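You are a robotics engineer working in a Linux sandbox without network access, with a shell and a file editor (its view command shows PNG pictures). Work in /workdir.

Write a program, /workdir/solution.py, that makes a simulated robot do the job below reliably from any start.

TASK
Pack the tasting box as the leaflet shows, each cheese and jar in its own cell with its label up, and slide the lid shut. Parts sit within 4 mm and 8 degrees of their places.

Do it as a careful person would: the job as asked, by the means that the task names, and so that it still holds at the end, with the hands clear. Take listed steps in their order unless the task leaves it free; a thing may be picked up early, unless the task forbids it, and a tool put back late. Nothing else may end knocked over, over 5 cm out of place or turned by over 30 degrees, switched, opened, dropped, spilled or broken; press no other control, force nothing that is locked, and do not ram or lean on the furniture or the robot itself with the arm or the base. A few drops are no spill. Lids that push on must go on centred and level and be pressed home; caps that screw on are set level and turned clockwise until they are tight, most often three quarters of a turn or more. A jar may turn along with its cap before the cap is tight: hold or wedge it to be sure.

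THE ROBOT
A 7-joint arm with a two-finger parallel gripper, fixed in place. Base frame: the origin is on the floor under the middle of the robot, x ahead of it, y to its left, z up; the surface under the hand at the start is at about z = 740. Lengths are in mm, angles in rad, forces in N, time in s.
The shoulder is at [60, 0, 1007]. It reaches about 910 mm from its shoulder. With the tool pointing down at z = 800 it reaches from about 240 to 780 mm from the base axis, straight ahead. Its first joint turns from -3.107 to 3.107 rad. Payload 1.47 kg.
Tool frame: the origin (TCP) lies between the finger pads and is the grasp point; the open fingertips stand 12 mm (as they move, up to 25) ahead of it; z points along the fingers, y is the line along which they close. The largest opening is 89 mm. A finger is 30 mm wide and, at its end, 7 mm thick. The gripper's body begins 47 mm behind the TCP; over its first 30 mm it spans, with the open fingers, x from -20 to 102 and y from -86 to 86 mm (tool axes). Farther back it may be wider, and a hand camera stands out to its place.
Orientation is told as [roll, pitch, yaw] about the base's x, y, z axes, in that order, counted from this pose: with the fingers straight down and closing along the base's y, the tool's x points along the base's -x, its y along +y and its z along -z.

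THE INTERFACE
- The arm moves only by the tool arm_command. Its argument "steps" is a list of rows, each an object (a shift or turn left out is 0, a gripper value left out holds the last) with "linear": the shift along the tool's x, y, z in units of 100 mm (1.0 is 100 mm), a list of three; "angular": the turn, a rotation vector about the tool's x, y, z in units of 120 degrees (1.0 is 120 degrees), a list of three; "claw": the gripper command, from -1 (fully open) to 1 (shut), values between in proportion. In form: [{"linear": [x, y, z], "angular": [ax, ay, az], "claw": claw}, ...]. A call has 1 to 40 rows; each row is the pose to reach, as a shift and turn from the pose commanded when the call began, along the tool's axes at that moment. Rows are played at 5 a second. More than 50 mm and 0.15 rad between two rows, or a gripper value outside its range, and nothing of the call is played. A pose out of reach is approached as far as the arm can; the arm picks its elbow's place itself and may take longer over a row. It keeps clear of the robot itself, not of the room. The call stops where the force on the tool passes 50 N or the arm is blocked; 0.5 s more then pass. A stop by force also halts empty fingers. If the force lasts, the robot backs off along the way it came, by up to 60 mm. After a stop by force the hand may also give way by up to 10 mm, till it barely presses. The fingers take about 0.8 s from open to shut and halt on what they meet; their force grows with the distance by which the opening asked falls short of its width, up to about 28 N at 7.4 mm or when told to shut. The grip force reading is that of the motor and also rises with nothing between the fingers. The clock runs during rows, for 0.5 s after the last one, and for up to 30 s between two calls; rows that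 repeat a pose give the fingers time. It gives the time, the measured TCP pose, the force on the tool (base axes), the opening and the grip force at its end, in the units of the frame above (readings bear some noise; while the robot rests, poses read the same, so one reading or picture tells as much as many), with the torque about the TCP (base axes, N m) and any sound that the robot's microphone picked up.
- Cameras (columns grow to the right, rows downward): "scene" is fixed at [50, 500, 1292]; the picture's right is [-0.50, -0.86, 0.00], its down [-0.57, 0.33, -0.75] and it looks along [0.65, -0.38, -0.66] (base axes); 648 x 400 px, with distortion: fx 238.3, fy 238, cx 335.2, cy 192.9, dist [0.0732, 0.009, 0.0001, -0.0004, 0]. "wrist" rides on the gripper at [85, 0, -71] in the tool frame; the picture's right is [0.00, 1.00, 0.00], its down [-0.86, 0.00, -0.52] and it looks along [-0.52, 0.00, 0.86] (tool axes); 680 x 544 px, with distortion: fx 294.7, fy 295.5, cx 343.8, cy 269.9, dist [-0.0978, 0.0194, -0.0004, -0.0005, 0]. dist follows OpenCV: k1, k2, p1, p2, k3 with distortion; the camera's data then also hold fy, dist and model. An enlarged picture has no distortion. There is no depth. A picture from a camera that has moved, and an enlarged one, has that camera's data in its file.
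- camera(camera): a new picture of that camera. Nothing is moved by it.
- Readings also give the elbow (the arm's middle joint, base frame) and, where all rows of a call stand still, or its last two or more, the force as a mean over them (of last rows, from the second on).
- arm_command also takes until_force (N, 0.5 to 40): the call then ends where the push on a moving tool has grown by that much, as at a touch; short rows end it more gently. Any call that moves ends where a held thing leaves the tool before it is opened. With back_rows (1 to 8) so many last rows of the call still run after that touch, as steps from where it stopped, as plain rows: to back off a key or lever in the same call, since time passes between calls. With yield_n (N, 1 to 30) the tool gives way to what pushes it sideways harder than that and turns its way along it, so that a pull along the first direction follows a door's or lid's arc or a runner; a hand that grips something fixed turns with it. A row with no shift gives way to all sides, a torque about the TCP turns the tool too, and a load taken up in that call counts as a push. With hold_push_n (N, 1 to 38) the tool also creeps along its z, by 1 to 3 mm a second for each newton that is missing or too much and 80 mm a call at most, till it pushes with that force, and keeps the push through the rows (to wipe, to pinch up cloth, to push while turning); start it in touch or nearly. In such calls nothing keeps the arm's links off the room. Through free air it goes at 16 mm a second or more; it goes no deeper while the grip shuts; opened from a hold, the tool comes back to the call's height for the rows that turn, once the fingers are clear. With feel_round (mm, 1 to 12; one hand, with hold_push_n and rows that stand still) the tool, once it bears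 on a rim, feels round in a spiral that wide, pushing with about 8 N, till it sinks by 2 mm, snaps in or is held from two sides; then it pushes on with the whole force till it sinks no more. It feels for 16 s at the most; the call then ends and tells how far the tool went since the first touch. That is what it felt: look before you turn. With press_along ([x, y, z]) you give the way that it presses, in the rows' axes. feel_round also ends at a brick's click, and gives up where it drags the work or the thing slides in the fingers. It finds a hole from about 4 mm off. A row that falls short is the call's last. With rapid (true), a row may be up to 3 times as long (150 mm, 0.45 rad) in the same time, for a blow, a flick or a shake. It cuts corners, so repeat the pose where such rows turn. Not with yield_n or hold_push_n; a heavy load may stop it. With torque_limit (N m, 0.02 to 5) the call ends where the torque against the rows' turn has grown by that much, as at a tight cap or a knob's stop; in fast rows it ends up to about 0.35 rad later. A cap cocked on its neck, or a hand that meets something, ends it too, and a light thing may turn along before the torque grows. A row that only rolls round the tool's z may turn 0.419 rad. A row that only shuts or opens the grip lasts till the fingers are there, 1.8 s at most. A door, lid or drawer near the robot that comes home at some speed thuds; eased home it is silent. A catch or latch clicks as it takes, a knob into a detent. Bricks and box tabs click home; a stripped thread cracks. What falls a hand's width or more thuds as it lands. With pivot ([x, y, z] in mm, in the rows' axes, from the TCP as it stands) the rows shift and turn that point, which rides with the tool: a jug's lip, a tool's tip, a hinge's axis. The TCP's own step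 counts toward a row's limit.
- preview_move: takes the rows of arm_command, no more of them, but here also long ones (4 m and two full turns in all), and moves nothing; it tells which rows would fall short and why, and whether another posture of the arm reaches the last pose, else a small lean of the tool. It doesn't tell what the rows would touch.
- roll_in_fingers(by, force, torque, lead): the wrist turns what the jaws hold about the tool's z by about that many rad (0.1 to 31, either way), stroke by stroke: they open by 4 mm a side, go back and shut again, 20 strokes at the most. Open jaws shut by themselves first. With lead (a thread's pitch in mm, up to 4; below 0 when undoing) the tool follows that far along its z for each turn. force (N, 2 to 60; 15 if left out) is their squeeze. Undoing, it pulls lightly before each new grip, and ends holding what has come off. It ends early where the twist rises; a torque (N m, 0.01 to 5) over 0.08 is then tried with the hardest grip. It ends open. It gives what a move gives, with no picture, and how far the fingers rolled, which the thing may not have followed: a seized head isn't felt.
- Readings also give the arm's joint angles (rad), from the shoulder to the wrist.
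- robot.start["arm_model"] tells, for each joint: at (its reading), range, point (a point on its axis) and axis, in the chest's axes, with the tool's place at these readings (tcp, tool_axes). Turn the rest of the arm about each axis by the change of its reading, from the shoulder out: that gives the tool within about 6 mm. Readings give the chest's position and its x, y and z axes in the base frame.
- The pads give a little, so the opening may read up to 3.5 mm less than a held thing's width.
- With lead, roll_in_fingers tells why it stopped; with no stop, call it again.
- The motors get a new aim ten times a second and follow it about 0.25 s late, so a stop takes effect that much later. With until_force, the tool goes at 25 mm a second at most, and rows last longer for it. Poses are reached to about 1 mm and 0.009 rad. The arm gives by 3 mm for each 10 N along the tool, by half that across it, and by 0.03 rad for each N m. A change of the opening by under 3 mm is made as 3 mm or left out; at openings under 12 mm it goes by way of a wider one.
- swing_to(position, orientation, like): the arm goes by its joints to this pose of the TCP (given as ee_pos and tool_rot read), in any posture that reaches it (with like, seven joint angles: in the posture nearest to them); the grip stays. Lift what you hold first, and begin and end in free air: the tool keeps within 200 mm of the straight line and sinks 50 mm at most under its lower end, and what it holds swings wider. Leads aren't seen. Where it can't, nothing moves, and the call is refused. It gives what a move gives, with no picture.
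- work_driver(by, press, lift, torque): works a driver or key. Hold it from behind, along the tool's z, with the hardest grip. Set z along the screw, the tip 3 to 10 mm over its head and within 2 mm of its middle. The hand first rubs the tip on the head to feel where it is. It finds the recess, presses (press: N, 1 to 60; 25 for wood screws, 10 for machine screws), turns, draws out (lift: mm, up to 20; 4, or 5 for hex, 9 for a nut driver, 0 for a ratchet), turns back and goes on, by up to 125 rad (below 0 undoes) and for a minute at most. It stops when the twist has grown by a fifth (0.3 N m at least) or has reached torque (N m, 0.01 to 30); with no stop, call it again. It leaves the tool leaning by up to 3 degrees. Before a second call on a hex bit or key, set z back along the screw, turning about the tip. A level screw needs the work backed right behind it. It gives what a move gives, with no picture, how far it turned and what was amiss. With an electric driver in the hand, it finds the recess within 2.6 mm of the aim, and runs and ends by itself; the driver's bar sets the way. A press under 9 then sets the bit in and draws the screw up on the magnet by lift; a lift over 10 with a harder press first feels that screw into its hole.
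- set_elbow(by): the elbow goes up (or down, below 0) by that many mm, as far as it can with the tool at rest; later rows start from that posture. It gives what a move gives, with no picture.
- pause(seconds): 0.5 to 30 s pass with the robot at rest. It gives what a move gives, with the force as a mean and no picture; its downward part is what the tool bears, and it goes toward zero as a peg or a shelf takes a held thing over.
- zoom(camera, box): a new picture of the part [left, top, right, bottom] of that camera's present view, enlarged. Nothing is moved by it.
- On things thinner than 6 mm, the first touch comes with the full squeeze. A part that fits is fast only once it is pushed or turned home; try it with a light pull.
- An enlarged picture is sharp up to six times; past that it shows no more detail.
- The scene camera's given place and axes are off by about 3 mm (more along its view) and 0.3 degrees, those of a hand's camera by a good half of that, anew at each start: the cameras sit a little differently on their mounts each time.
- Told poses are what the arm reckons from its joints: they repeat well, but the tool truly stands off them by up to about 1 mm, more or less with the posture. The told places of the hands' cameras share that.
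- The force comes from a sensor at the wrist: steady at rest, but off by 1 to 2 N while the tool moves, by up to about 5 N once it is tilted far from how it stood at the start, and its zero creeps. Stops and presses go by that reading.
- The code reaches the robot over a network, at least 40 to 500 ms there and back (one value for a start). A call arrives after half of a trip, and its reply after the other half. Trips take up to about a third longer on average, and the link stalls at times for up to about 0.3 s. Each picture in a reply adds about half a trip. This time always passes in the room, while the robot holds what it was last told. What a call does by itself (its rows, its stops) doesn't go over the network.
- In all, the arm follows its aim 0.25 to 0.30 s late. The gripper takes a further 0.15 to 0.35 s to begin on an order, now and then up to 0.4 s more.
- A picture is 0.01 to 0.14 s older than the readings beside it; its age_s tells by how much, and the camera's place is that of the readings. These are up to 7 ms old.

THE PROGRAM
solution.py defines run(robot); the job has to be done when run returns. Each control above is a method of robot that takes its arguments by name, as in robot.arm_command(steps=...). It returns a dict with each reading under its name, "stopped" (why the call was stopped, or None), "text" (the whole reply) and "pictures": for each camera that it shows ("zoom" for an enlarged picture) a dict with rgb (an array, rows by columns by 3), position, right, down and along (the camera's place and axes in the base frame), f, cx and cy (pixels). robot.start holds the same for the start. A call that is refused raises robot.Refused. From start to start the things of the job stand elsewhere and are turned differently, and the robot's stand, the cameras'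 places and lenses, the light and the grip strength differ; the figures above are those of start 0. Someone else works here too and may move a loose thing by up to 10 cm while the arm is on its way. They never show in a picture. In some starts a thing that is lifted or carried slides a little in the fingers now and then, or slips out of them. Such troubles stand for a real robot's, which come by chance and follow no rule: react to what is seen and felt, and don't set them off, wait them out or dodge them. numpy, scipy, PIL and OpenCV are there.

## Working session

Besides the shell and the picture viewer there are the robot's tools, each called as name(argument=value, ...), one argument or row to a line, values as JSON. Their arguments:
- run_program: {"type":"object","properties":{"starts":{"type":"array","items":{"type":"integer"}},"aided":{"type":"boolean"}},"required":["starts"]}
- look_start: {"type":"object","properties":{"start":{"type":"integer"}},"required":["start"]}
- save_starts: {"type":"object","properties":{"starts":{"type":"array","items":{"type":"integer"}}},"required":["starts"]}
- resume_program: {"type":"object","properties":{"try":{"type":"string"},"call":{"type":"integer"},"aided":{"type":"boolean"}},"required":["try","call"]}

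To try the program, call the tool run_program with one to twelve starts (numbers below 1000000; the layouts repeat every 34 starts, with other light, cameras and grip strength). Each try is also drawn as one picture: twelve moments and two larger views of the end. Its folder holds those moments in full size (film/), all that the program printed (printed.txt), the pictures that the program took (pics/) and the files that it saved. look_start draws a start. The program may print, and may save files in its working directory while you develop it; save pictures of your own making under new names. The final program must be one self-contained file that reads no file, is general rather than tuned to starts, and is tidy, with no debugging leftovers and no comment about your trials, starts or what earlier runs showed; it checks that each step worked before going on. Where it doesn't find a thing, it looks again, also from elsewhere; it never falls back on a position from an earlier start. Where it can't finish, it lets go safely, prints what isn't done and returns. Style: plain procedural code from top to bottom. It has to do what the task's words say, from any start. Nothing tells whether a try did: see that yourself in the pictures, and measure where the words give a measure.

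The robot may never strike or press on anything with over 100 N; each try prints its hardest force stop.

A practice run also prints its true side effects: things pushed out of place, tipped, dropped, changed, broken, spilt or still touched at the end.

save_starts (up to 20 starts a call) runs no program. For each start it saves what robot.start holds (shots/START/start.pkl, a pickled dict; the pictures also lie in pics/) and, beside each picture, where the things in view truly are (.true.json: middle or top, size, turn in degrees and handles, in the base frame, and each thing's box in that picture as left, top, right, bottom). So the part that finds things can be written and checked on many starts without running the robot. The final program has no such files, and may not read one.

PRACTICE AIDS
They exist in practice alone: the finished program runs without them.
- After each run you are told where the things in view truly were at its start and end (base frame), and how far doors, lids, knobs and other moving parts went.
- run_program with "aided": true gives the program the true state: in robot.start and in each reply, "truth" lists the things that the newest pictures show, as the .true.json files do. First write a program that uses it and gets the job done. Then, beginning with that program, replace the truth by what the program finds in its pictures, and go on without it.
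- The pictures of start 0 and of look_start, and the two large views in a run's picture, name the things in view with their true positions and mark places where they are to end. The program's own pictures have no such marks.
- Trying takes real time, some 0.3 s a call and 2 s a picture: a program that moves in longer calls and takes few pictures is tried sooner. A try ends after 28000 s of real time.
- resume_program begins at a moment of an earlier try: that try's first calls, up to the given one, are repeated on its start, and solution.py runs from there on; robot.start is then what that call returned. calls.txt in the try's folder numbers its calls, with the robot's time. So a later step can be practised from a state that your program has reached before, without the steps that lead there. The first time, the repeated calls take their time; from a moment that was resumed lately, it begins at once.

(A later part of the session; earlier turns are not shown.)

```bash
cd /workdir && cat dev/parts/c_see.py
```

```text
# ---------------------------------------------------------------- pictures

def told_camera(data):
    pose = shift(*data["position"])
    axes = np.column_stack([data["right"], data["down"], data["along"]])
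    pose[:3, :3] = Rotation.from_matrix(axes).as_matrix()
    return pose


def prepare(data, width):
    """A wrist picture without distortion, with its colour classes and the hand masked out."""
    rgb, centre = data["rgb"], np.array([data["cx"], data["cy"]])
    seen = np.ones(rgb.shape[:2], np.uint8)
    if "dist" in data:
        lens = np.array([[data["f"], 0, centre[0]], [0, data["fy"], centre[1]], [0, 0, 1]])
        centre = centre + 40
        ideal = np.array([[data["f"], 0, centre[0]], [0, data["f"], centre[1]], [0, 0, 1]])
        maps = cv2.initUndistortRectifyMap(lens, np.asarray(data["dist"], float), None, ideal,
                                           (rgb.shape[1] + 80, rgb.shape[0] + 80), cv2.CV_32FC1)
        rgb = cv2.remap(rgb, *maps, cv2.INTER_CUBIC, borderMode=cv2.BORDER_REPLICATE)
        seen = cv2.remap(seen, *maps, cv2.INTER_NEAREST)
    pic = {"rgb": cv2.GaussianBlur(rgb.astype(np.float32), (0, 0), 0.7), "f": data["f"], "centre": centre,
           "told": told_camera(data), "seen": seen}
    pic["tool"] = pic["told"] @ inv(rig["mount"])
    for slab in finger_slabs(width):
        blot(pic, apply(pic["tool"], corners(grown(slab, 2))))
    pic["class"] = colour_classes(pic)
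    return pic


def eye(pic):
    return pic["told"] @ rig["mount error"]


def project(pic, points, camera=None):
    local = apply(inv(eye(pic) if camera is None else camera), points)
    return local[..., :2] / np.maximum(local[..., 2:], 5.0) * pic["f"] + pic["centre"]


def blot(pic, points):
    """Mask out what a convex body with these corners covers."""
    outline = cv2.convexHull(project(pic, points).clip(-20000, 20000).astype(np.int32))
    cv2.fillConvexPoly(pic["seen"], outline, 0)


def without(pics, names):
    """Copies of the pictures in which these things are masked out."""
    copies = [dict(pic, seen=pic["seen"].copy()) for pic in pics]
    for pic, name in itertools.product(copies, names):
        if name in world:
            pose = pic["tool"] @ rig["in hand"] if name == rig["held"] else world[name]
            blot(pic, apply(pose, outer_points(name, 3)))
    return copies


def sample(image, pixels):
    pixels = np.asarray(pixels, np.float32)
    return cv2.remap(image, pixels[..., 0], pixels[..., 1], cv2.INTER_LINEAR)


def shade(pic, colour, pixels):
    return sample(pic["class"][colour], pixels) / np.float32(50)


def colour_classes(pic):
    """Soft masks in fiftieths, by hue, saturation and lightness, with the blue table as the reference."""
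    log = np.log(pic["rgb"].clip(0) + 12)
    tone = np.dstack([log[..., 0] - log[..., 1], log[..., 2] - log[..., 1], log.mean(2)])
    blueness = tone[..., 1] - tone[..., 0]
    table = (blueness > 0.12) & (blueness < 0.6) & (np.abs(tone[..., :2].sum(2)) < 0.12)
    table &= (tone[..., 2] > 4.5) & (pic["seen"] > 0)
    if table.mean() > 0.04:
        rig["table tones"] = rig.get("table tones", []) + [np.median(tone[table], axis=0)]
    reference = np.median(rig.get("table tones", [(-0.13, 0.11, 5.0)]), axis=0)
    if table.mean() > 0.04:
        reference[2] = rig["table tones"][-1][2]
    u, v, light = np.moveaxis((tone - reference - (0.12, -0.12, 0)).astype(np.float32), 2, 0)
    hue, strength = np.degrees(np.arctan2(v, u)), np.hypot(u, v)

    def band(low, high, soft):
        return ramp(hue, low - soft, low + soft) * ramp(hue, high + soft, high - soft)

    neutral = ramp(strength, 0.17, 0.11) * ramp(v - u, 0.19, 0.11)
    bare = ramp(v - u, 0.10, 0.18) * ramp(np.abs(u + v), 0.16, 0.08) * ramp(strength, 0.42, 0.32)
    classes = {
        "table": bare,
        "wood": band(-92, -54, 3) * ramp(strength, 0.08, 0.2) * ramp(strength, 0.75, 0.62),
        "brown": band(-54, -25, 3) * ramp(strength, 0.08, 0.24),
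        "red": band(-25, 15, 5) * ramp(strength, 0.25, 0.5),
        "yellow": band(-100, -66, 3) * ramp(strength, 0.36, 0.56),
        "green": band(-165, -108, 8) * ramp(strength, 0.12, 0.32),
        "purple": band(25, 85, 10) * ramp(strength, 0.08, 0.2),
        "black": neutral * ramp(light, -0.12, -0.35),
        "white": neutral * ramp(light, 0.15, 0.35),
        "paper": neutral * ramp(light, -0.1, 0.1),
        "light": 1.8 * light + 3.6,
        "pale": 1.5 * log[..., 2] - 3.5,
    }
    classes["solid"] = 1 - bare
    classes["foreign"] = np.maximum(1 - bare - classes["wood"] - classes["brown"], classes["yellow"])
    classes["striking"] = classes["foreign"] * (1 - neutral * ramp(light, -0.38, -0.25) * ramp(light, 0.3, 0.18))
    return {colour: (50 * mask).round().clip(0, 255).astype(np.uint8) for colour, mask in classes.items()}


# ---------------------------------------------------------------- fitting a shape to its edges

def outline_samples(shape, origin):
    """Points and tangents on the outline of a round thing seen from origin, and on its label if that shows."""
    skin = shape["skin"]
    ahead = unit(skin.mean(0) - origin)
    across = unit(np.cross(ahead, (0.61, 0.53, 0.59)))
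    local = (skin - origin) @ np.column_stack([across, np.cross(ahead, across), ahead])
    rim = skin[cv2.convexHull((1000 * local[:, :2] / local[:, 2:]).astype(np.float32), returnPoints=False).ravel()]
    points, tangents = along_edges(chain(*rim, rim[0]), 3.0)
    normals = unit(np.cross(tangents, points - origin))
    tangents *= np.sign(np.sum(normals * (points - skin.mean(0)), axis=1))[:, None]
    sides = np.tile([0, -1], (len(points), 1))
    if "label" in shape and origin[2] > shape["hull"][5] + 0.15 * np.linalg.norm(origin):
        label = shape["label"]
        return (np.vstack([points, label]), np.vstack([tangents, unit(np.cross(label, (0, 0, 1)))]),
                np.vstack([sides, np.tile([1, -1], (len(label), 1))]))
    return points, tangents, sides


def edge_samples(shape, origin):
    """Visible edge points, their tangents and the slab seen on either side (-1: background)."""
    if "skin" in shape:
        return outline_samples(shape, origin)
    points, tangents = shape["edges"]
    first_hit = ray_hits(origin, unit(points - origin), shape["slabs"]).min(1)
    visible = first_hit > np.linalg.norm(points - origin, axis=1) - 1
    points, tangents = points[visible], tangents[visible]
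    normals = unit(np.cross(tangents, points - origin))
    sides = []
    for side in -0.4, 0.4:
        hits = ray_hits(origin, unit(points + side * normals - origin), shape["slabs"])
        sides.append(np.where(np.isfinite(hits.min(1)), hits.argmin(1), -1))
    return points, tangents, np.column_stack(sides)


def behind_box(pic, points):
    origin, points = apply(inv(world["box"]), eye(pic)[:3, 3]), apply(inv(world["box"]), points)
    walls = [grown(slab, 1.5) for slab in SHAPES["box"]["slabs"]]
    return ray_hits(origin, unit(points - origin), walls).min(1) < np.linalg.norm(points - origin, axis=1)


def match_edges(pic, shape, pose, reach, creases):
    """Look across each expected edge, up to reach mm away, for the change of colour that it should show."""
    origin = apply(inv(pose), eye(pic)[:3, 3])
    points, tangents, sides = edge_samples(shape, origin)
    names = np.array(shape["colours"] + [""])[sides]
    crease = names[:, 0] == names[:, 1]
    pixels = project(pic, apply(pose, points))
    along = unit(project(pic, apply(pose, points + tangents)) - pixels)
    out = project(pic, apply(pose, points + unit(np.cross(tangents, points - origin)))) - pixels
    normals = along[:, ::-1] * (1, -1)
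    scale = np.sum(out * normals, axis=1)
    normals, scale = normals * np.sign(scale)[:, None], np.maximum(np.abs(scale), 1e-3)
    keep = (sample(pic["seen"], pixels[None])[0] > 0) & (~crease | (creases and shape.get("creases", True)))
    if shape.get("small") and "box" in world:
        keep &= ~behind_box(pic, apply(pose, points))
    if keep.sum() < 3:
        return None
    points, names, crease, pixels, normals, scale = (a[keep] for a in (points, names, crease, pixels, normals, scale))
    half = int(np.ceil(max(reach * np.median(scale), 2))) + 3
    lines = pixels[:, None] + np.arange(-half, half + 1)[None, :, None] * normals[:, None]
    rgb = sample(pic["rgb"], lines)
    slope = np.linalg.norm(rgb[:, 4:-2] - rgb[:, 2:-4], axis=2) / (rgb[:, 3:-3].mean(2) + 30)
    step = np.zeros(lines.shape[:2], np.float32)
    for colour in set(shape["colours"]):
        step += shade(pic, colour, lines) * ((names[:, 0] == colour) * 1.0 - (names[:, 1] == colour))[:, None]
    change = np.clip(step[:, :-6] + step[:, 1:-5] - step[:, 5:-1] - step[:, 6:], 0, 2) / 2
    change[crease] = 1.0
    score = np.minimum(slope, 0.3 + 0.3 * slope) * ramp(change, 0.15, 0.7)
    score *= cv2.erode(sample(pic["seen"], lines), np.ones((1, 7)))[:, 3:-3]
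    offsets = np.arange(-half + 3, half - 2)
    best = np.argmax(score * (1 - 0.5 * (offsets / (half - 2)) ** 2), axis=1).clip(1, len(offsets) - 2)
    rows = np.arange(len(points))
    left, peak, right = (slope[rows, best + k] for k in (-1, 0, 1))
    offset = offsets[best] + np.clip(0.5 * (right - left) / np.maximum(2 * peak - left - right, 1e-6), -1, 1)
    found = score[rows, best] > 0.05
    telling = names[:, 0] == "pale" if "label" in shape else np.ones(len(points), bool)
    return {"pic": pic, "points": points[found], "pixels": (pixels + offset[:, None] * normals)[found],
            "normals": normals[found], "scale": scale[found], "telling": telling[found], "expected": telling.sum()}


def edge_errors(match, pose, camera=None):
    missed = project(match["pic"], apply(pose, match["points"]), camera) - match["pixels"]
    return np.sum(missed * match["normals"], axis=1) / match["scale"]


ON_TABLE = np.array([30, 30, 0.02, 1e-4, 1e-4, 0.3])  # how freely a fit may shift and turn a thing
FREE = np.array([30, 30, 30, 0.6, 0.6, 0.6])
LEVEL = np.array([30, 30, 30, 1e-4, 1e-4, 0.3])
SLID = np.array([30, 30, 30, 0.01, 0.01, 0.01])
LOOSE = np.array([30, 30, 10, 0.1, 0.1, 0.3])
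STANDING = np.array([30, 30, 0.02, 1e-4, 1e-4, 1e-4])
ROUGH = (14, 8, 4, 2)  # how far edges are looked for, round by round, when a fit starts from a rough guess


def freedom_at(name, pose):
    if name in GOODS and abs(tilt_of(pose) - np.pi / 2) > 0.8:
        return STANDING
    return LOOSE if name == "lid" and tilt_of(pose) > 0.001 else ON_TABLE


def best_of(fits):
    return max(fits, key=lambda result: result[1], default=(None, 0.0))


def shape_at(name, pose):
    """What to look for, by how and where the thing lies."""
    shape = dict(SHAPES[name]["fallen"] if fallen(name, pose) else SHAPES[name], small=name in PLAN)
    if shape["colours"] == ["solid"] and gap_to("box", middle_of(name, pose)) < 25:
        shape["colours"] = ["foreign"]
    elif shape["colours"] == ["solid"] and middle_of(name, pose)[2] > TABLE + 27:
        shape["colours"] = ["striking"]
    return shape


def fit(pics, name, start, freedom, reaches=(8, 4, 2, 1.2)):
    """The pose at which the thing's edges match the pictures, and the share of them that do."""
    step, matches = np.zeros(6), []
    for reach in reaches:
        pose = nudged(start, step)
        matches = [match_edges(pic, shape_at(name, pose), pose, reach, reach < 3) for pic in pics]
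        matches = [match for match in matches if match]
        if sum(len(match["points"]) for match in matches) < 8:
            return start, 0.0

        def errors(trial):
            misses = np.concatenate([edge_errors(match, nudged(start, trial)) for match in matches]) / (0.25 * reach)
            return np.concatenate([np.sign(misses) * np.sqrt(np.log1p(misses ** 2)), trial / freedom])

        step = least_squares(errors, step, x_scale=np.minimum(freedom, [1, 1, 1, 0.01, 0.01, 0.01]), max_nfev=12).x
    pose = nudged(start, step)
    good = sum(np.sum((np.abs(edge_errors(m, pose)) < 0.5 + 0.7 / m["scale"]) & m["telling"]) for m in matches)
    return pose, good / max(sum(match["expected"] for match in matches), 20)


def along_stripe(pic, pose):
    """A cheese's pose, turned as little as will put its axes in step with the stripe on its label."""
    points = np.vstack([circle(radius, 40) for radius in (7.5, 9, 10.5)])
    light = shade(pic, "pale", project(pic, apply(pose, points))[None])[0]
    angle = np.angle(np.sum(light * np.exp(2j * np.arctan2(points[:, 1], points[:, 0])))) / 2
    return pose @ turn(z=wrap(8 * angle) / 8)


def top_mark(pics, name, pose):
    """How plainly a jar's cap or a cheese's label shows at the top end of this pose; little if that end is hidden."""
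    colour, radius, height = GOODS[name]
    marks = []
    for pic in pics:
        def mean(kind, points):
            return shade(pic, kind, project(pic, apply(pose, points))[None]).mean()

        origin, band = apply(inv(pose), eye(pic)[:3, 3]), circle(radius, height - 5)
        facing = origin[2] > height + 0.2 * np.linalg.norm(origin)
        band = band[np.sum(unit(band * (1, 1, 0)) * unit(origin - band), axis=1) > 0.3]
        if sample(pic["seen"], project(pic, apply(pose, circle(radius, height)))[None]).mean() < 0.7:
            continue
        if "jar" in name and (facing or len(band)):
            marks.append(mean("paper" if colour == "white" else colour, circle(17, height) if facing else band))
        elif facing:
            marks.append(mean("pale", circle(8.5, height)) - mean("pale", circle(17, height)))
    return np.mean(marks) if marks else 0.25


def fit_fallen(pics, name, starts, freedom=None):
    """Fit a cheese or jar that lies or stands on its head, and tell its ends apart."""
    fits = [fit(pics, name, start, freedom_at(name, start) if freedom is None else freedom, ROUGH) for start in starts]
    pose, quality = best_of(fits)
    return max(pose, upended(name, pose), key=lambda way: top_mark(pics, name, way)), quality


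def fallen_poses(name, middle):
    """A cheese or jar on its head, and on its side in several directions."""
    attitudes = [turn(y=np.pi)] + [turn(z=yaw) @ turn(y=np.pi / 2) for yaw in np.arange(6) * np.pi / 6]
    levels = [GOODS[name][2] / 2 - 23] + [0] * 6
    return [shift(*middle) @ shift(z=level) @ attitude @ shift(z=-GOODS[name][2] / 2)
            for attitude, level in zip(attitudes, levels)]


# ---------------------------------------------------------------- finding things on the table

CELL = 3.0  # mm per cell of a map


def map_grid(middle, half):
    steps = np.arange(-half, half + 1, CELL)
    return np.dstack(np.meshgrid(middle[0] + steps, middle[1] + steps))


def class_maps(pics, grid, colour, height):
    """For each picture, a colour class laid out on the plane at this height, NaN where not seen."""
    points = np.dstack([grid, np.full(grid.shape[:2], TABLE + height)])
    maps = []
    for pic in pics:
        pixels = project(pic, points)
        maps.append(np.where(sample(pic["seen"], pixels) > 0, shade(pic, colour, pixels), np.nan))
    return np.array(maps, np.float32)


def mean_map(pics, grid, colour, height, unseen=0.0):
    maps = class_maps(pics, grid, colour, height)
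    count = np.isfinite(maps).sum(0)
    return np.where(count > 0, np.nansum(maps, axis=0) / np.maximum(count, 1), unseen).astype(np.float32)


def mean_over(image, region, size, yaw=0.0):
    """At each cell, the mean of a map over region(x, y), which is turned by yaw."""
    steps = np.arange(-int(size / CELL), int(size / CELL) + 1) * CELL
    x, y = np.meshgrid(steps, steps)
    kernel = region(x * np.cos(yaw) + y * np.sin(yaw), y * np.cos(yaw) - x * np.sin(yaw)).astype(np.float32)
    return cv2.filter2D(image, -1, kernel / kernel.sum(), borderType=cv2.BORDER_CONSTANT)


def ring(inner, outer):
    return lambda x, y: (np.hypot(x, y) >= inner) & (np.hypot(x, y) <= outer)


def patch(x0, x1, y0, y1):
    return lambda x, y: (x >= x0) & (x <= x1) & (y >= y0) & (y <= y1)


def frame(length, width, inner, outer):
    def region(x, y):
        outside = np.maximum(np.abs(x) - length / 2, np.abs(y) - width / 2)
        return (outside >= inner) & (outside <= outer)
    return region


def peaks(grid, score_at, yaws, count, spread):
    """The best few (score, x, y, yaw), at least spread apart."""
    best, best_yaw, found = np.full(grid.shape[:2], -9.0), np.zeros(grid.shape[:2]), []
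    for yaw in yaws:
        score = score_at(yaw)
        best_yaw[score > best] = yaw
        best = np.maximum(best, score)
    for _ in range(count):
        cell = np.unravel_index(best.argmax(), best.shape)
        found.append((best[cell], *grid[cell], best_yaw[cell]))
        best[np.linalg.norm(grid - grid[cell], axis=2) < spread] = -9
    return found


def round_peaks(grid, score, count, spread):
    """The same for a score that has no direction: (score, x, y)."""
    return [peak[:3] for peak in peaks(grid, lambda _: score, [0], count, spread)]


def on_table(pics, grid, inner, outer):
    """How surely each cell lies on the work table, by its outline and a ring round the cell, and near enough."""
    table, inside = mean_map(pics, grid, "table", 0), np.zeros(grid.shape[:2], np.uint8)
    bare = cv2.findNonZero(cv2.morphologyEx((table > 0.5).astype(np.uint8), cv2.MORPH_OPEN, np.ones((7, 7), np.uint8)))
    if bare is not None:
        cv2.fillConvexPoly(inside, cv2.convexHull(bare), 1)
    near = np.linalg.norm(grid - SHOULDER[:2], axis=2) < 950
    return inside * near * ramp(mean_over(table, ring(inner, outer), outer), 0.05, 0.25)


def box_guesses(pics, grid):
    wood = np.minimum(mean_map(pics, grid, "wood", 0, 0.5), mean_map(pics, grid, "wood", RIM, 0.5))
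    backed = on_table(pics, grid, 125, 170)

    def score(yaw):
        return backed * (mean_over(wood, frame(200, 140, -12, 0), 140, yaw)
                         - mean_over(wood, frame(200, 140, 0, 12), 140, yaw))

    found = peaks(grid, score, np.arange(0, np.pi, 0.07), 2, 40)
    guesses = [flat_pose(x, y, TABLE, yaw + flip) for s, x, y, yaw in found for flip in (0, np.pi) if s > 0.25]
    return [guess for guess in guesses if "box" not in world or angle_between(guess, world["box"]) < 2.4]


def lid_guesses(pics, grid):
    wood, brown = mean_map(pics, grid, "wood", 16, 0.4), mean_map(pics, grid, "brown", 28, 0.2)
    backed = on_table(pics, grid, 120, 160)

    def score(yaw):
        return backed * (mean_over(wood, patch(-95, 78, -65, 65), 135, yaw)
                         - mean_over(wood, frame(191, 130, 2, 14), 135, yaw)
                         + 0.5 * mean_over(brown, patch(78, 97, -59, 59), 135, yaw))

    found = peaks(grid, score, np.arange(0, 2 * np.pi, 0.09), 2, 40)
    return [flat_pose(x, y, TABLE + height, yaw) for s, x, y, yaw in found for height in (2, 13) if s > 0.5]


def divider_guesses(pics, grid):
    backed, guesses = on_table(pics, grid, 70, 120), []
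    for height, half, attitude in (28, 4, shift(z=6)), (4, 14, shift(z=2) @ turn(y=np.pi / 2) @ shift(z=-15)):
        brown = mean_map(pics, grid, "brown", height)
        timber = brown + mean_map(pics, grid, "wood", height)

        def score(yaw):
            return backed * (mean_over(brown, patch(-half, half, -60, 60), 90, yaw)
                             - mean_over(timber, frame(2 * half + 2, 122, 10, 18), 90, yaw))

        found = peaks(grid, score, np.arange(0, np.pi, 0.06), 3, 45)
        guesses += [flat_pose(x, y, TABLE, yaw) @ attitude for s, x, y, yaw in found if s > 0.15 + 0.04 * (half - 4)]
    return guesses


def find_leaflet(pics, grid):
    """Search for the leaflet by its bottom edge. Another edge may pass for that, so the fit that explains most wins."""
    paper, table = mean_map(pics, grid, "paper", 3, 0.2), mean_map(pics, grid, "table", 3, 0.3)
    bare = mean_map(pics, grid, "table", 3)

    def score(yaw):
        return (mean_over(paper, patch(-210, 210, 0, 14), 240, yaw)
                * mean_over(table, patch(-210, 210, -18, 0), 240, yaw)
                - mean_over(bare, patch(-210, 210, 6, 60), 240, yaw)
                - 0.25 * mean_over(paper, lambda x, y: patch(212, 235, -10, 14)(np.abs(x), y), 240, yaw))

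    def explained(result):
        outline = apply(result[0], SHAPES["leaflet"]["edges"][0])
        return result[1] ** 2 * sum(sample(pic["seen"], project(pic, outline)[None]).sum() for pic in pics)

    sectors = [peaks(grid, score, yaws, 6, 40) for yaws in np.array_split(np.arange(0, 2 * np.pi, 0.05), 9)]
    fits = [fit(pics, "leaflet", flat_pose(x, y, TABLE, yaw) @ SHEET, ON_TABLE, ROUGH)
            for sector in sorted(sectors)[-3:] for s, x, y, yaw in sector if s > 0]
    return max(fits, key=explained, default=(None, 0.0))


def goods_guesses(pics, grid, name):
    colour, radius, height = GOODS[name]
    own = mean_map(pics, grid, colour, height - 3)
    score = mean_over(own, ring(14, radius - 1), 60) - 0.7 * mean_over(own, ring(radius + 12, radius + 26), 60)
    score *= on_table(pics, grid, 35, 70)
    return [shift(x, y, TABLE) for s, x, y in round_peaks(grid, score, 3, 40) if s > 0.25]


def find_fallen(pics, name, middle, half):
    """Search for a cheese or jar that may have tumbled."""
    grid = map_grid(middle, half)
    solid, colour = mean_map(pics, grid, "solid", 23), GOODS[name][0]
    own = mean_map(pics, grid, "paper" if colour == "white" else colour, 23)
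    score = mean_over(solid, ring(0, 22), 60) - 0.6 * mean_over(solid, ring(36, 50), 60)
    score *= on_table(pics, grid, 35, 70) * (0.6 + 0.4 * ramp(mean_over(own, ring(0, 30), 60), 0.02, 0.15))
    fits = [fit_fallen(pics, name, fallen_poses(name, (x, y, TABLE + 23)))
            for s, x, y in round_peaks(grid, score, 3, 30) if s > 0.3]
    fits = [(pose, quality) for pose, quality in fits if "jar" in name
            or mean_map(pics, map_grid(middle_of(name, pose), 12), colour, 23).mean() > 0.3]
    return best_of(fits)


def find(pics, name, middle, half):
    """Search a square of the table for a thing; gives its pose and how well it fits, or None."""
    grid = map_grid(middle, half)
    if name == "leaflet":
        return find_leaflet(pics, grid)
    if name in GOODS:
        guesses, freedom = goods_guesses(pics, grid, name), STANDING
    elif name == "lid":
        guesses, freedom = lid_guesses(pics, grid), LOOSE
    else:
        guesses, freedom = (box_guesses if name == "box" else divider_guesses)(pics, grid), ON_TABLE
    fits = [fit(pics, name, guess, freedom, ROUGH) for guess in guesses]
    if name in GOODS and name in rig["lost"] and max([0] + [quality for pose, quality in fits]) < 0.7:
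        fits += [(pose, quality) for pose, quality in [find_fallen(pics, name, middle, half)] if quality > 0.45]
    return best_of(fits)


# ---------------------------------------------------------------- finding what has been dropped

def rested(name, pose):
    """A fitted pose, made level if it nearly is, and set on the table or the box's floor if it nearly touches."""
    if name == "lid" and in_grooves(pose):
        x, y, z = apply(inv(world["box"]) @ pose, (HANDLE_X, 0, 0))
        return world["box"] @ shift(x - HANDLE_X, y, np.clip(z, SILL - 4, SILL))
    axis, middle = pose[:3, np.abs(pose[2, :3]).argmax()], middle_of(name, pose)
    lean, ground = np.cross(axis * np.sign(axis[2]), (0, 0, 1)), TABLE + FLOOR * (gap_to("box", middle) < 0)
    leans = np.linalg.norm(lean) > (0.5 if middle[2] < ground + 4 else 0.07)
    if leans or name == "lid" or name in GOODS and abs(pose[2, 2]) < 0.9:
        return pose
    pose = shift(*middle) @ turn(*unit(lean) * np.arcsin(np.linalg.norm(lean))) @ shift(*-middle) @ pose
    lowest = apply(pose, outer_points(name))[:, 2].min() - ground
    return raised(pose, -lowest) if lowest < 2.5 else pose


def fit_any_way(pics, name, middle, base, freedom):
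    """Fit a cheese or jar that may stand on a base at about this height, or lean or lie about this middle."""
    standing = fit(pics, name, shift(*middle[:2], base), freedom, ROUGH)
    tilts = [turn(z=yaw) @ turn(y=0.5) @ turn(z=-yaw) for yaw in np.arange(4) * np.pi / 2]
    leaning = best_of(fit(pics, name, shift(*middle) @ tilt @ shift(z=-20), FREE, ROUGH) for tilt in tilts)
    lying = fit_fallen(pics, name, fallen_poses(name, middle), FREE)
    note(f"any way {np.round(middle)} standing {standing[1]:.2f} leaning {leaning[1]:.2f} lying {lying[1]:.2f}")
    if standing[1] > max(0.5, leaning[1] - 0.15):
        return standing
    return leaning if leaning[1] > max(0.55, lying[1] - 0.1) else lying


def find_in_box(pics, name):
    """Search the box for a cheese or jar, which may be in a cell or on top of other parts."""
    grid, spots = map_grid(world["box"][:2, 3], 130), []
    inside = gap_to("box", np.dstack([grid, np.full(grid.shape[:2], TABLE + 33)])) < -12
    for height in 38, 52, 70:
        score = mean_over(mean_map(pics, grid, "foreign", height, 0.3), ring(0, 22), 30) * inside
        spots += [(s, x, y, TABLE + height - 10) for s, x, y in round_peaks(grid, score, 1, 30)]
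    score, *middle = max(spots)
    return fit_any_way(pics, name, middle, TABLE + FLOOR, STANDING) if score > 0.5 else (None, 0.0)


def find_perched(pics, name, middle, half):
    """Search for a cheese or jar that has come to rest on the lid or on one of the grey stands."""
    grid = map_grid(middle, half)
    striking = mean_map(pics, grid, "striking", 38)
    score = mean_over(striking, ring(0, 20), 60) - 0.6 * mean_over(striking, ring(36, 50), 60)
    score *= on_table(pics, grid, 70, 140)
    return best_of(fit_any_way(pics, name, (x, y, TABLE + 34), TABLE + 12, LEVEL)
                   for s, x, y in round_peaks(grid, score, 2, 40) if s > 0.35)


def brown_bars(pics, middle, half):
    """Frames in the middle of the longish brown things that the pictures agree on, with y along them."""
    grid, heights = map_grid(middle, half), np.arange(2, 100, CELL)
    maps = np.array([class_maps(pics, grid, "brown", height) for height in heights])
    votes, seen = (np.nan_to_num(maps) > 0.35).sum(1), np.isfinite(maps).sum(1)
    labels, _ = ndimage.label(ndimage.binary_dilation((votes >= 2) & (votes >= 0.7 * seen)))
    frames = []
    for label in 1 + np.argsort(-np.bincount(labels.ravel())[1:])[:6]:
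        level, row, column = np.nonzero(labels == label)
        points = np.column_stack([grid[row, column], TABLE + heights[level]])
        along = np.linalg.eigh(np.cov((points * (1, 1, 0.3)).T))[1][:, 2] * (1, 1, 1 / 0.3)
        along, across = unit(along), unit(np.cross(along, (0, 0, 1)))
        if 45 < np.ptp(points @ along) < 190:
            frames.append(shift(*points.mean(0)))
            frames[-1][:3, :3] = np.column_stack([across, along, np.cross(across, along)])
    return frames[:4]


def notch_mark(pics, pose):
    """How plainly a divider's notch shows at the bottom edge of this pose."""
    notch = apply(pose, [(x, 0, z) for x in (-2, 2) for z in (3, 6, 9, 12)])
    return -np.mean([shade(pic, "brown", project(pic, notch)[None]) for pic in pics])


def find_plate(pics, name, middle):
    """Search for a divider, or for the lid by its handle, however it lies; a divider most likely lies flat."""
    if name == "lid":
        ways = [turn(z=yaw) @ turn(y=pitch) @ shift(-HANDLE_X, 0, -12)
                for yaw in (0, np.pi) for pitch in (-0.35, 0, 0.35)]
    else:
        ways = [turn(y=roll) @ shift(z=-15) for roll in np.pi * np.array([0, 0.25, 0.5, 0.75])]
    pose, quality = best_of(fit(pics, name, bar @ way, FREE, (14, *ROUGH))
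                            for bar in brown_bars(pics, middle, 260) for way in ways)
    if name == "lid" or pose is None:
        return pose, quality
    lying = flat_pose(*middle_of(name, pose), np.arctan2(-pose[0, 1], pose[1, 1])) @ ways[2]
    flat = fit(pics, name, lying, LEVEL, (8, 4, 2))
    if flat[1] > quality - 0.05:
        pose, quality = flat
    return max(pose, upended(name, pose), key=lambda way: notch_mark(pics, way)), quality
```

```bash
cd /workdir && cat dev/parts/h_lid.py; cat dev/x18.py dev/x18a.py dev/x22.py dev/final.py dev/sub.py dev/note.py dev/leaf.py
```

```text
# ---------------------------------------------------------------- the lid

def runway_hold():
    """The upright grasp of the lid with which the hand has the most room to slide it in."""
    return max(grasps("lid", [0]), key=lambda hold: runway_spare(world["box"], split_lean(hold)[1]))


def rim_pose(hold):
    """Where the lid can lie askew on the box's rim, set down with this grasp and taken up for sliding."""
    for yaw in 0.2, -0.2, 0.7, -0.7, 1.2, -1.2:
        pose = world["box"] @ flat_pose(-25, 0, RIM, yaw)
        hands = [raised(pose @ grasp, up) for grasp in (hold, runway_hold()) for up in (0, 40)]
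        if spare(hands) > 0 and gap_to("leaflet", apply(pose, surface_points(SHAPES["lid"]["hull"], 20))).min() > 8:
            return pose
    return None


def lay_on_rim():
    """Lay the held lid on the box, where it lies level and can be gripped true."""
    for _ in range(5):
        pose = rim_pose(inv(rig["in hand"]))
        if pose is None:
            break
        before = world["box"]
        travel(tool_for(raised(pose, 30)))
        if not still_held():
            return
        if spot("box", [photo()]) and apart(before, world["box"]) < 8:
            pose = world["box"] @ inv(before) @ pose
            line(tool_for(raised(pose, 13)), 8, 0)
            line(tool_for(raised(pose, -3)), 2, until_force=3)
            note("laid", inv(pose) @ held_pose())
            if still_held():
                let_go(pose)
            return
        find_again("box")
        if not still_held():
            return
    set_on_table()


def nose_at(x, y, z, attitude=(0, 0, 0)):
    """The tool pose that puts the middle of the lid's front edge here in the box."""
    return tool_for(world["box"] @ flat_pose(x, y, z, attitude[2]) @ turn(*attitude[:2]) @ shift(95.5))


def feel():
    """The push against the lid's nose, and the moment with which the nose is held down."""
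    reply, box = call("pause", seconds=1.0), world["box"]
    return np.array([np.dot(reply["wrist_force"], box[:3, 0]), -np.dot(reply["wrist_torque"], box[:3, 1])])


def handle_in_hand():
    """Where the camera sees the held lid's handle, in the tool frame."""
    pose, _ = fit([photo()], "lid", held_pose(), SLID, (12, 6, 3, 1.5))
    return apply(inv(tool()) @ pose, (HANDLE_X, 0, 10))


def line_up():
    """Carry the lid from the rim to the box's open end; gives whether it still sits in the fingers as gripped."""
    gripped = handle_in_hand()
    route([raised(rig["aim"], 16), nose_at(99.5, -7, RIM + 16, ASKEW)], 16, 2)
    if not still_held():
        return False
    settle(rig["aim"])
    slip = handle_in_hand() - gripped
    note(f"nose slid {slip.round(1).tolist()}", inv(world["box"]) @ held_pose() @ shift(-95.5))
    if np.linalg.norm(slip) > 3:
        rig["in hand"] = shift(*slip) @ rig["in hand"]
    return np.linalg.norm(slip) <= 3


def start_lid():
    """Lead the lid's nose into the grooves; gives whether it is under their lips and hasn't pushed the box away."""
    free, (roll, pitch, yaw) = feel(), ASKEW
    route([nose_at(99.5, -7, SILL + 3, ASKEW)], 4, 0)
    route([nose_at(99.5, -7, SILL - 2.5, ASKEW), nose_at(99.5, 0, SILL - 2.5, ASKEW)], 2, 0)
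    route([nose_at(96, 0, SILL - 2.5, (0.6 * roll, pitch, yaw)), nose_at(88, 0, SILL - 2.2, (0, pitch, 0))], 1.2, 0)
    route([nose_at(76, 0, SILL - 0.5), nose_at(66, 0, SILL + 0.5)], 3)
    pushed = (feel() - free)[0]
    line(nose_at(66, 0, SILL + 8), 2.5)
    held_down = (feel() - free)[1]
    note(f"entry push {pushed:.2f} held down {held_down:.3f}")
    if not still_held() or pushed > PUSH or held_down < 0.03:
        return False
    route([nose_at(64, 0, SILL + 0.5), nose_at(40, 0, SILL + 0.5)], 4)
    pics = without([photo()], ["lid"])
    pose, quality = best_of(fit(pics, "box", world["box"] @ shift(-back), ON_TABLE) for back in (0, 10, 20))
    note(f"entry box q {quality:.2f}", inv(world["box"]) @ pose)
    if not still_held() or quality < 0.4 or apart(pose, world["box"]) > 28:
        return False
    if apart(pose, world["box"]) > 3:
        put("box", pose)
        line(nose_at(40, 0, SILL + 0.5), 4)
    return True


def slide_home():
    """Push the lid home between loosened fingers, where it can't bind; stop if it starts to take the box along."""
    slack, start = 3, (inv(world["box"]) @ held_pose())[0, 3] - 95.5
    end = LID_HOME - 95.5 - slack - 2
    grip(grip_width("lid") + 2 * slack)
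    free = feel()
    for x in np.linspace(start - slack, end + 8, 2 + int((start - end) / 45))[1:]:
        line(nose_at(x, 0, SILL + 0.5), 8)
        pushed = (feel() - free)[0]
        note(f"stroke {x:.0f} push {pushed:.2f}")
        if pushed > PUSH:
            rig["jams"] += 1
            break
    else:
        line(nose_at(end, 0, SILL + 0.5), 1.5, 2)
    let_go(world["box"] @ shift(max((inv(world["box"]) @ held_pose())[0, 3] + slack, LID_HOME), 0, SILL))


def slide_in():
    """Take the lid off the rim and slide it into its grooves, or lay it back if its nose doesn't enter."""
    laid = world["lid"]
    if not spot("box", [photo_of("lid")]):
        view_box()
    if not take("lid", lambda: runway_hold() if on_rim() else None):
        return
    if apart(laid, world["lid"]) > 8:  # the box may have been moved along with it
        lift(40)
    elif line_up():
        if start_lid():
            slide_home()
        elif still_held():
            route([nose_at(64, 0, SILL + 0.5), nose_at(118, 0, SILL + 0.5), nose_at(118, 0, RIM + 30)], 6)
    if still_held():
        lay_on_rim()


def lid_gap():
    """How far the lid stands open; infinite if it doesn't show in the grooves."""
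    travel(min(views_of("box", 270), key=lambda pose: angle_between(pose, tool())))
    wide = photo()
    pose, quality = slid([wide], "box")
    note(f"pushed along q {quality:.2f}", inv(world["box"]) @ pose)
    if quality > 0.4:
        put("box", pose)
    before, close = world["box"], view_box()
    pose, _ = lid_in_box([close, wide] if apart(before, world["box"]) < 3 else [close, photo()])
    if pose is None:
        rig["lost"].add("lid")
        return np.inf
    world["lid"] = pose
    return (inv(world["box"]) @ pose)[0, 3] - LID_HOME


def push_lid():
    """Straddle the handle of a lid that stands open in its grooves, and push it home."""
    hold = runway_hold()
    goal = world["lid"] @ hold
    grip(32)
    travel(raised(goal, 60))
    pose, quality = fit([photo()], "handle", world["lid"], ON_TABLE)
    note(f"handle q {quality:.2f}", inv(world["lid"]) @ pose)
    if quality < 0.3 or apart(pose @ hold, goal) > 4:
        return
    settle(raised(goal, 22))
    if line(goal, 5, until_force=5) and apart(tool(), goal) > 3:
        back_off()
    else:
        rig.update({"held": "lid", "in hand": inv(hold)})
        slide_home()


def about_handle(angle):
    """The lid's turn about its handle; above 0 its nose rises."""
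    return shift(HANDLE_X, 0, 10) @ turn(y=angle) @ shift(-HANDLE_X, 0, -10)


def handle_grasp():
    """A grasp of the handle; for more reach the hand may slant across it, which tips the lid up as the fingers shut."""
    ways = [shift(z=8 * slant) @ about_handle(slant) @ shift(y=aside) for slant in (0, 0.25) for aside in (0, 25, -25)]
    return first_found(best_grasp("lid", [way @ hold for hold in grasps("lid", np.arange(0, 0.65, 0.1))],
                                  suits=lambda hold: rim_pose(squared(hold)) is not None) for way in ways)


def squared(hold):
    return about_handle(np.arctan(hold[2, 1] / hold[0, 1])) @ hold


def shut_lid():
    """Bring the lid on from wherever it is: from the table to the rim, from there into the grooves, and home."""
    for _ in range(16):
        if "lid" in rig["lost"]:
            find_again("lid")
        if in_grooves(world["lid"]):
            gap = lid_gap()
            if gap < 1.5:
                return
            if rig["jams"] > 3:
                break
            if gap < np.inf:
                push_lid()
        elif on_rim():
            slide_in()
        else:
            make_room(True)
            if not take("lid", handle_grasp):
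                draw_aside("lid")
                continue
            rig["in hand"] = inv(squared(inv(rig["in hand"])))
            if lift(70):
                lay_on_rim()
    raise RuntimeError("the lid doesn't slide shut")
# resume with some parts packed and one lost
def _run(robot):
    rig.update(robot=robot,now=robot.start,held=None, packed=[], lost=set(), blocked=[],jams=0); rig["lens"]=call("camera",camera="wrist")["pictures"]["wrist"]
    rig.update({"aim": tool(), "mount": inv(tool()) @ told_camera(rig["lens"]), "mount error": np.eye(4)})
    line(above(tool(),TABLE+300-tool()[2,3]),25); grip(FULL_OPEN)
    world['box']=flat_pose(*BOX)
    for n in PACKED: world[n]=place_of(n); rig['packed'].append(n)
    if LOST: world[LOST[0]]=shift(*LOST[1:],TABLE); rig['packed'].append(LOST[0])
    look_round(['box','leaflet','lid']+[n for n in PLAN if n not in rig['packed']])
    if LOST: rig['packed'].remove(LOST[0])
    calibrate()
    if LOST: find_again(LOST[0])
    try:
        for n in PLAN:
            if n not in PACKED: pack(n)
        print('done amiss',put_right()); shut_lid(); print('done')
    except RuntimeError as e: print('Stopped',e)
BOX=(545,111,740,np.radians(176)); PACKED=list(PLAN)[:3]; LOST=('nettle cheese',485,76)
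_pack=pack; _dw=draw_from_wall; N=[0]
def draw_from_wall(n):
    N[0]+=1
    if N[0]>3: raise RuntimeError('enough')
    _dw(n)
def pack(n):
    _pack(n); raise RuntimeError('ok')
# practice only: opens the fingers at a random row of a carry, to rehearse the recovery
_play=play; ARM={}
def play(poses,width=None,**o):
    name=rig['held']
    if name and ARM.get(name) is not None and 'hold_push_n' not in o and rig['now']['finger_force']>1.5:
        k=ARM[name]
        if k>=len(poses): ARM[name]-=len(poses)
        else:
            ARM[name]=None
            if k>12:
                s=_play(poses[:k-12],width,**o)
                if s: return s
                poses,k=poses[k-12:],12
            w=opening(); rows=[]; poses=poses[:k+3]
            for i,pose in enumerate(poses):
                step=inv(rig['aim'])@pose
                rows.append({"linear":(step[:3,3]/100).tolist(),"angular":(rotvec(step)/np.radians(120)).tolist()})
                if i>=k: rows[-1]['claw']=claw_for(w+14)
            call('arm_command',steps=rows,**o); rig['aim']=tool()
            grip(w+14); grip(w-4 if w>20 else 0); note('INJECTED '+name,inv(world['box'])@held_pose())
            return 'left'
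    return _play(poses,width,**o)
_begin=begin
def begin(robot):
    _begin(robot)
    rng=np.random.default_rng(int(abs(robot.start['pictures']['wrist']['f'])*1000))
    for n in rng.choice([*PLAN],3,replace=False): ARM[str(n)]=int(rng.integers(6,60))
    ARM['lid']=int(rng.integers(6,90))
import ast,glob,re,builtins
src=''.join(open(f).read() for f in sorted(glob.glob('/workdir/dev/parts/*.py')))
lines=src.split('\n'); drop=set()
for n in ast.walk(ast.parse(src)):
    if isinstance(n,ast.Expr) and lines[n.lineno-1].strip().startswith('note('): drop|=set(range(n.lineno-1,n.end_lineno))
out='\n'.join(l for i,l in enumerate(lines) if i not in drop)
tree=ast.parse(out); open('/workdir/solution.py','w').write(out)
assert 'note(' not in out
loads=[n.id for n in ast.walk(tree) if isinstance(n,ast.Name) and isinstance(n.ctx,ast.Load)]
top=set()
for n in tree.body:
    if isinstance(n,ast.FunctionDef): names=[n.name]
    elif isinstance(n,ast.Assign): names=[m.id for t in n.targets for m in ast.walk(t) if isinstance(m,ast.Name)]
    elif isinstance(n,(ast.Import,ast.ImportFrom)): names=[a.asname or a.name for a in n.names]
    else: names=[]
    for m in names:
        if m in top: print('twice',m)
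        top.add(m)
        if m not in loads and m!='run': print('unused top',m)
for f in tree.body:
    if not isinstance(f,ast.FunctionDef): continue
    st={n.id for n in ast.walk(f) if isinstance(n,ast.Name) and isinstance(n.ctx,ast.Store)}|{n.arg for n in ast.walk(f) if isinstance(n,ast.arg)}|{n.name for n in ast.walk(f) if isinstance(n,(ast.FunctionDef,ast.ExceptHandler)) and n is not f and n.name}
    ld={n.id for n in ast.walk(f) if isinstance(n,ast.Name) and isinstance(n.ctx,ast.Load)}
    if st-ld-{'_'}: print('unused in',f.name,st-ld-{'_'})
    if ld-st-top-set(dir(builtins)): print('UNDEFINED in',f.name,ld-st-top-set(dir(builtins)))
    if st&top: print('shadows in',f.name,st&top)
L=out.split('\n'); print(len(L),'lines;',sum(len(l)>120 for l in L),'over 120;',max(map(len,L)),'longest')
def sub(f,a,b,c=1):
    p='/workdir/dev/parts/'+f+'.py'; s=open(p).read(); assert a in s,(f,a); open(p,'w').write(s.replace(a,b,c))
def redo(f,name,new):
    """replace a top-level function"""
    import re
    p='/workdir/dev/parts/'+f+'.py'; s=open(p).read()
    m=re.search(r'^def '+name+r'\(.*?(?=^\S|\Z)',s[:],re.S|re.M) 
    i=s.index('def '+name+'('); m=re.search(r'\n\n\n(?=\S)|\n\Z',s[i:]); j=i+m.start()
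    if new.strip(): s=s[:i]+new.strip('\n')+s[j:]
    else: s=s[:i].rstrip('\n')+s[j:]
    open(p,'w').write(s)
import pickle
def note(t='',pose=None):
    r=rig['now']; print(f"[{r['clock']:.0f}]",t,'' if pose is None else (pose[:3,3].round(1).tolist(),np.degrees(Rotation.from_matrix(pose[:3,:3]).as_euler('xyz')).round(2).tolist()),'|F',*r['wrist_force'],'T',*r['wrist_torque'],'w',r['gripper_width'],r['finger_force'],(r['stopped'] or '')[:60],[l for l in r['text'].split('\n') if 'sound' in l or 'hear' in l] or '')

_print=print
LOG=[]
def print(*a): LOG.append(' '.join(str(x) for x in a))
_run=run
def run(robot):
    try: _run(robot)
    except Exception:
        import traceback; LOG.append('CRASH '+traceback.format_exc()[-900:])
    open('log.txt','w').write('\n'.join(LOG)+'\n')
    _print(*[l.split('|F')[0][:900 if 'CRASH' in l else 110] for l in LOG if any(k in l for k in('LOST','FAILED','done','CRASH','Stopped','is packed'))],sep='\n')
_calibrate=calibrate
def calibrate():
    X,Z=np.meshgrid(np.arange(-210,210,1.0),np.arange(297,0,-1.0)); P=apply(world['leaflet'],np.dstack([X,0*X,Z]))
    pics=rig['survey']
    out=np.zeros(X.shape+(3,),np.float32)
    for p in sorted(pics,key=lambda p:sample(p['seen'],project(p,P)).mean()):
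        m=sample(p['seen'],project(p,P))>0; out[m]=sample(p['rgb'],project(p,P))[m]
    cv2.imwrite('leaf.png',out[...,::-1].clip(0,255).astype('uint8'))
    _calibrate()
_shut=shut_lid
def shut_lid():
    pic=view_box(); cv2.imwrite('packed.png',pic['rgb'][...,::-1].clip(0,255).astype('uint8'))
    e=[]
    for n in PLAN:
        o=inv(place_of(n))@world[n]; e.append(round(float(np.hypot(*o[:2,3]) if n in GOODS else np.degrees(wrap(2*yaw_of(o))/2)),1))
    print('done packing',e)
    _shut()
```

```bash
cd /workdir && cat dev/pics.py; for s in 1012 1014 1026; do echo == $s; grep -n -A28 "INJECTED fig" runs/062_start$s/log.txt | cut -d'|' -f1 | cut -c1-170; done
```

```text
import glob,sys
def pics(run):
    """[(call, time, file)]"""
    fs=sorted(f for f in glob.glob(f'/workdir/runs/{run}/pics/*.png') if '/000_' not in f)
    fs.sort(key=lambda f:int(f.split('/')[-1].split('_')[0]))
    cs=[l.split() for l in open(f'/workdir/runs/{run}/calls.txt') if l.split()[-1] in('camera','zoom')]
    cs=cs[len(cs)-len(fs):]
    return [(int(c[0]),float(c[1]),f) for c,f in zip(cs,fs)]
def at(run,t): return min(pics(run),key=lambda p:abs(p[1]-t))[2]
if __name__=='__main__':
    # pics.py RUN l,t,r,b cols width t1 t2 ...
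    from PIL import Image, ImageDraw
    run=sys.argv[1]; box=eval(sys.argv[2]); cols=int(sys.argv[3]); w=int(sys.argv[4]); ts=[float(t) for t in sys.argv[5:]]
    h=int(w*(box[3]-box[1])/(box[2]-box[0]))
    W=Image.new('RGB',(cols*w,h*((len(ts)+cols-1)//cols)))
    for k,t in enumerate(ts):
        f=at(run,t); im=Image.open(f).convert('RGB')
        if 'zoom' not in f: im=im.crop(box)
        im=im.resize((w,h),Image.LANCZOS); ImageDraw.Draw(im).text((3,3),f'{t:.0f} '+f.split('/')[-1],fill=(255,255,0)); W.paste(im,(w*(k%cols),h*(k//cols)))
    W.save('/workdir/dev/m.png')
== 1012
24:[324] INJECTED fig jar ([-23.9, 14.0, 112.7], [0.08, -0.1, -109.16]) 
25-[324] LOST fig jar ([509.3, 4.3, 852.6], [0.08, -0.1, 51.58]) 
26-[343] any way [566.  42. 768.] standing 0.12 leaning 0.44 lying 0.53  
27-[343] any way [335. 286. 774.] standing 0.00 leaning 0.00 lying 0.23  
28-[343] any way [ 335. -278.  774.] standing 0.00 leaning 0.00 lying 0.29  
29-[343] nearby fig jar q 0.53 ([561.1, 18.3, 766.1], [88.36, 51.41, 157.64]) 
30-[369] take fig jar [510.51, 0.08, 798.49, 1.13, -0.0, 0.0]  
31-[379] spot fig jar q 0.63 moved 3.8 ([563.6, 21.2, 766.1], [88.36, 51.41, 159.24]) 
32-[387] stop stopped in row 6: the force on the tool changed by as much as was asked; the commanded pose now lies on the row's line, as far along as the tool got  
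33-[387] missed fig jar  
34-[389] take fig jar [508.83, 0.07, 797.06, 1.17, 0.28, -0.12]  
35-[393] spot fig jar q 0.54 moved 1.7 ([564.0, 22.9, 766.1], [88.36, 51.41, 158.4]) 
36-[401] stop stopped in row 5: the force on the tool changed by as much as was asked; the commanded pose now lies on the row's line, as far along as the tool got  
37-[401] missed fig jar  
38-[403] take fig jar [513.43, 0.08, 798.49, -0.44, 0.0, 0.0]  
39-[410] spot fig jar q 0.54 moved 2.6 ([562.3, 20.9, 766.1], [88.36, 51.41, 157.7]) 
40-[417] stop stopped in row 6: the force on the tool changed by as much as was asked; the commanded pose now lies on the row's line, as far along as the tool got  
41-[417] missed fig jar  
42-[419] take fig jar [511.89, 0.08, 801.99, 1.12, -0.0, -0.0]  
43-[433] stop stopped in row 7: the force on the tool changed by as much as was asked; the commanded pose now lies on the row's line, as far along as the tool got  
44-[433] missed fig jar  
45-[436] take fig jar [508.04, 0.06, 800.4, 1.17, 0.28, -0.12]  
46-[439] spot fig jar q 0.59 moved 1.8 ([564.0, 23.0, 766.1], [88.36, 51.41, 158.36]) 
47-[447] stop stopped in row 5: the force on the tool changed by as much as was asked; the commanded pose now lies on the row's line, as far along as the tool got  
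48-[447] missed fig jar  
49-[449] take fig jar [513.53, 0.08, 801.99, -0.44, 0.0, 0.0]  
50-[456] spot fig jar q 0.54 moved 2.8 ([562.3, 20.7, 766.1], [88.36, 51.41, 157.74]) 
51-[462] stop stopped in row 7: the force on the tool changed by as much as was asked; the commanded pose now lies on the row's line, as far along as the tool got  
52-[462] missed fig jar  
== 1014
37:[486] INJECTED fig jar ([-54.1, -40.4, 112.9], [-0.24, -0.09, 65.68]) 
38-[486] LOST fig jar ([492.4, 274.9, 852.8], [-0.24, -0.09, -51.31]) 
39-[506] any way [514. 276. 768.] standing 0.12 leaning 0.33 lying 0.57  
40-[506] any way [243. 173. 774.] standing 0.00 leaning 0.00 lying 0.31  
41-[506] any way [255.  77. 774.] standing 0.00 leaning 0.00 lying 0.40  
42-[506] nearby fig jar q 0.57 ([500.0, 285.7, 759.3], [63.21, -62.53, 88.03]) 
43-[531] take fig jar [535.99, 0.54, 795.88, -1.0, 0.0, 0.0]  
44-[538] spot fig jar q 0.53 moved 4.5 ([496.2, 288.0, 759.3], [63.21, -62.53, 88.87]) 
45-[546] stop stopped in row 5: the force on the tool changed by as much as was asked; the commanded pose now lies on the row's line, as far along as the tool got  
46-[546] missed fig jar  
47-[567] stop stopped in row 6: the force on the tool changed by as much as was asked; the commanded pose now lies on the row's line, as far along as the tool got  
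48-[567] pressing ([0.6, 0.1, -6.1], [-0.23, -0.17, -0.02]) 
49-[591] any way [514. 275. 768.] standing 0.12 leaning 0.39 lying 0.56  
50-[591] any way [249. 553. 774.] standing 0.00 leaning 0.00 lying 0.25  
51-[591] any way [249. 157. 774.] standing 0.00 leaning 0.00 lying 0.15  
52-[591] nearby fig jar q 0.56 ([498.6, 284.3, 764.6], [21.49, -82.26, 134.14]) 
53-[619] take fig jar [541.15, 0.55, 805.08, 0.6, -0.11, 0.17]  
54-[631] spot fig jar q 0.50 moved 0.8 ([499.0, 285.0, 764.6], [21.49, -82.26, 138.78]) 
55-[640] stop stopped in row 7: the force on the tool changed by as much as was asked; the commanded pose now lies on the row's line, as far along as the tool got  
56-[640] missed fig jar  
57-Stopped: there is no way to grip the fig jar.
58-Not done: the fig jar is not in its place; the young cheese is not in its place; the old cheese is not in its place; the mustard jar is not in its place; the lid is no
== 1026
23:[282] INJECTED fig jar ([-52.3, -2.7, 112.6], [0.23, 0.11, 136.18]) 
24-[282] LOST fig jar ([263.7, -422.8, 852.5], [0.22, 0.09, -51.47]) 
25-[302] spot box q 0.91 moved 2.5 ([212.7, -416.3, 739.8], [0.01, 0.01, 173.21]) 
26-[302] any way [ 278. -381.  768.] standing 0.12 leaning 0.49 lying 0.53  
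27-[302] any way [ 105. -195.  774.] standing 0.00 leaning 0.00 lying 0.30  
28-[302] any way [  48. -198.  774.] standing 0.00 leaning 0.00 lying 0.27  
29-[302] nearby fig jar q 0.53 ([276.9, -397.5, 770.2], [18.46, 77.36, 103.16]) 
30-[326] take fig jar [435.23, -1.04, 794.26, 0.94, -0.0, 0.0]  
31-[343] stop stopped in row 9: the force on the tool changed by as much as was asked; the commanded pose now lies on the row's line, as far along as the tool got  
32-[343] missed fig jar  
33-[345] take fig jar [437.9, -1.03, 806.76, 0.78, -0.0, 0.0]  
34-[354] stop stopped in row 11: the force on the tool changed by as much as was asked; the commanded pose now lies on the row's line, as far along as the tool got  
35-[354] missed fig jar  
36-[356] take fig jar [432.03, -1.05, 805.34, 0.79, 0.21, -0.21]  
37-[360] spot fig jar q 0.49 moved 1.4 ([277.5, -398.5, 770.2], [18.46, 77.36, 97.91]) 
38-[367] stop stopped in row 11: the force on the tool changed by as much as was asked; the commanded pose now lies on the row's line, as far along as the tool got  
39-[367] missed fig jar  
40-[369] take fig jar [437.62, -1.04, 810.26, 0.85, -0.0, 0.0]  
41-[374] spot fig jar q 0.59 moved 1.0 ([278.5, -398.5, 770.2], [18.46, 77.36, 99.75]) 
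42-[384] bad grip  
43-[386] missed fig jar  
44-[389] take fig jar [431.09, -1.06, 808.68, 0.9, 0.23, -0.19]  
45-[392] spot fig jar q 0.49 moved 4.4 ([277.9, -402.9, 770.2], [18.46, 77.36, 102.26]) 
46-[402] bad grip  
47-[404] missed fig jar  
48-[420] stop stopped in row 7: the force on the tool changed by as much as was asked; the commanded pose now lies on the row's line, as far along as the tool got  
49-[420] pressing ([0.5, 0.4, -1.4], [0.24, 0.18, 0.26]) 
50-[424] drawn ([-36.0, 1.9, -1.3], [0.01, 0.18, 0.15]) 
51-[443] spot box q 0.26 moved 1.2 ([214.5, -417.5, 739.8], [0.01, 0.01, 163.82]) 
```

```bash
cd /workdir && ls runs/062_start1012 | head; ls runs/062_start1012/pics | wc -l; sed -n 1,5p runs/062_start1012/calls.txt; for s in 1012 1014 1026; do cat runs/062_start$s/printed.txt | tail -5; done
```

```text
calls.txt
film
film.png
leaf.png
log.txt
pics
printed.txt
solution.py
350
1 1.5 s arm_command
2 6.8 s arm_command
3 7.0 s camera
4 10.0 s arm_command
5 10.2 s camera
[324] LOST fig jar ([509.3, 4.3, 852.6], [0.08, -0.1, 51.58]) 
Stopped: the fig jar doesn't stay in its place.
Not done: the fig jar is not in its place; the young cheese is not in its place; the old cheese is not in its 
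[283] LOST chilli cheese ([312.7, 501.4, 784.1], [-0.16, -0.24, -4.9]) 
[486] LOST fig jar ([492.4, 274.9, 852.8], [-0.24, -0.09, -51.31]) 
Stopped: there is no way to grip the fig jar.
Not done: the fig jar is not in its place; the young cheese is not in its place; the old cheese is not in its 
[194] LOST chilli cheese ([268.7, -457.2, 797.9], [-0.11, 0.04, -30.3]) 
[282] LOST fig jar ([263.7, -422.8, 852.5], [0.22, 0.09, -51.47]) 
Stopped: the fig jar doesn't stay in its place.
Not done: the fig jar is not in its place; the young cheese is not in its place; the old cheese is not in its 
```

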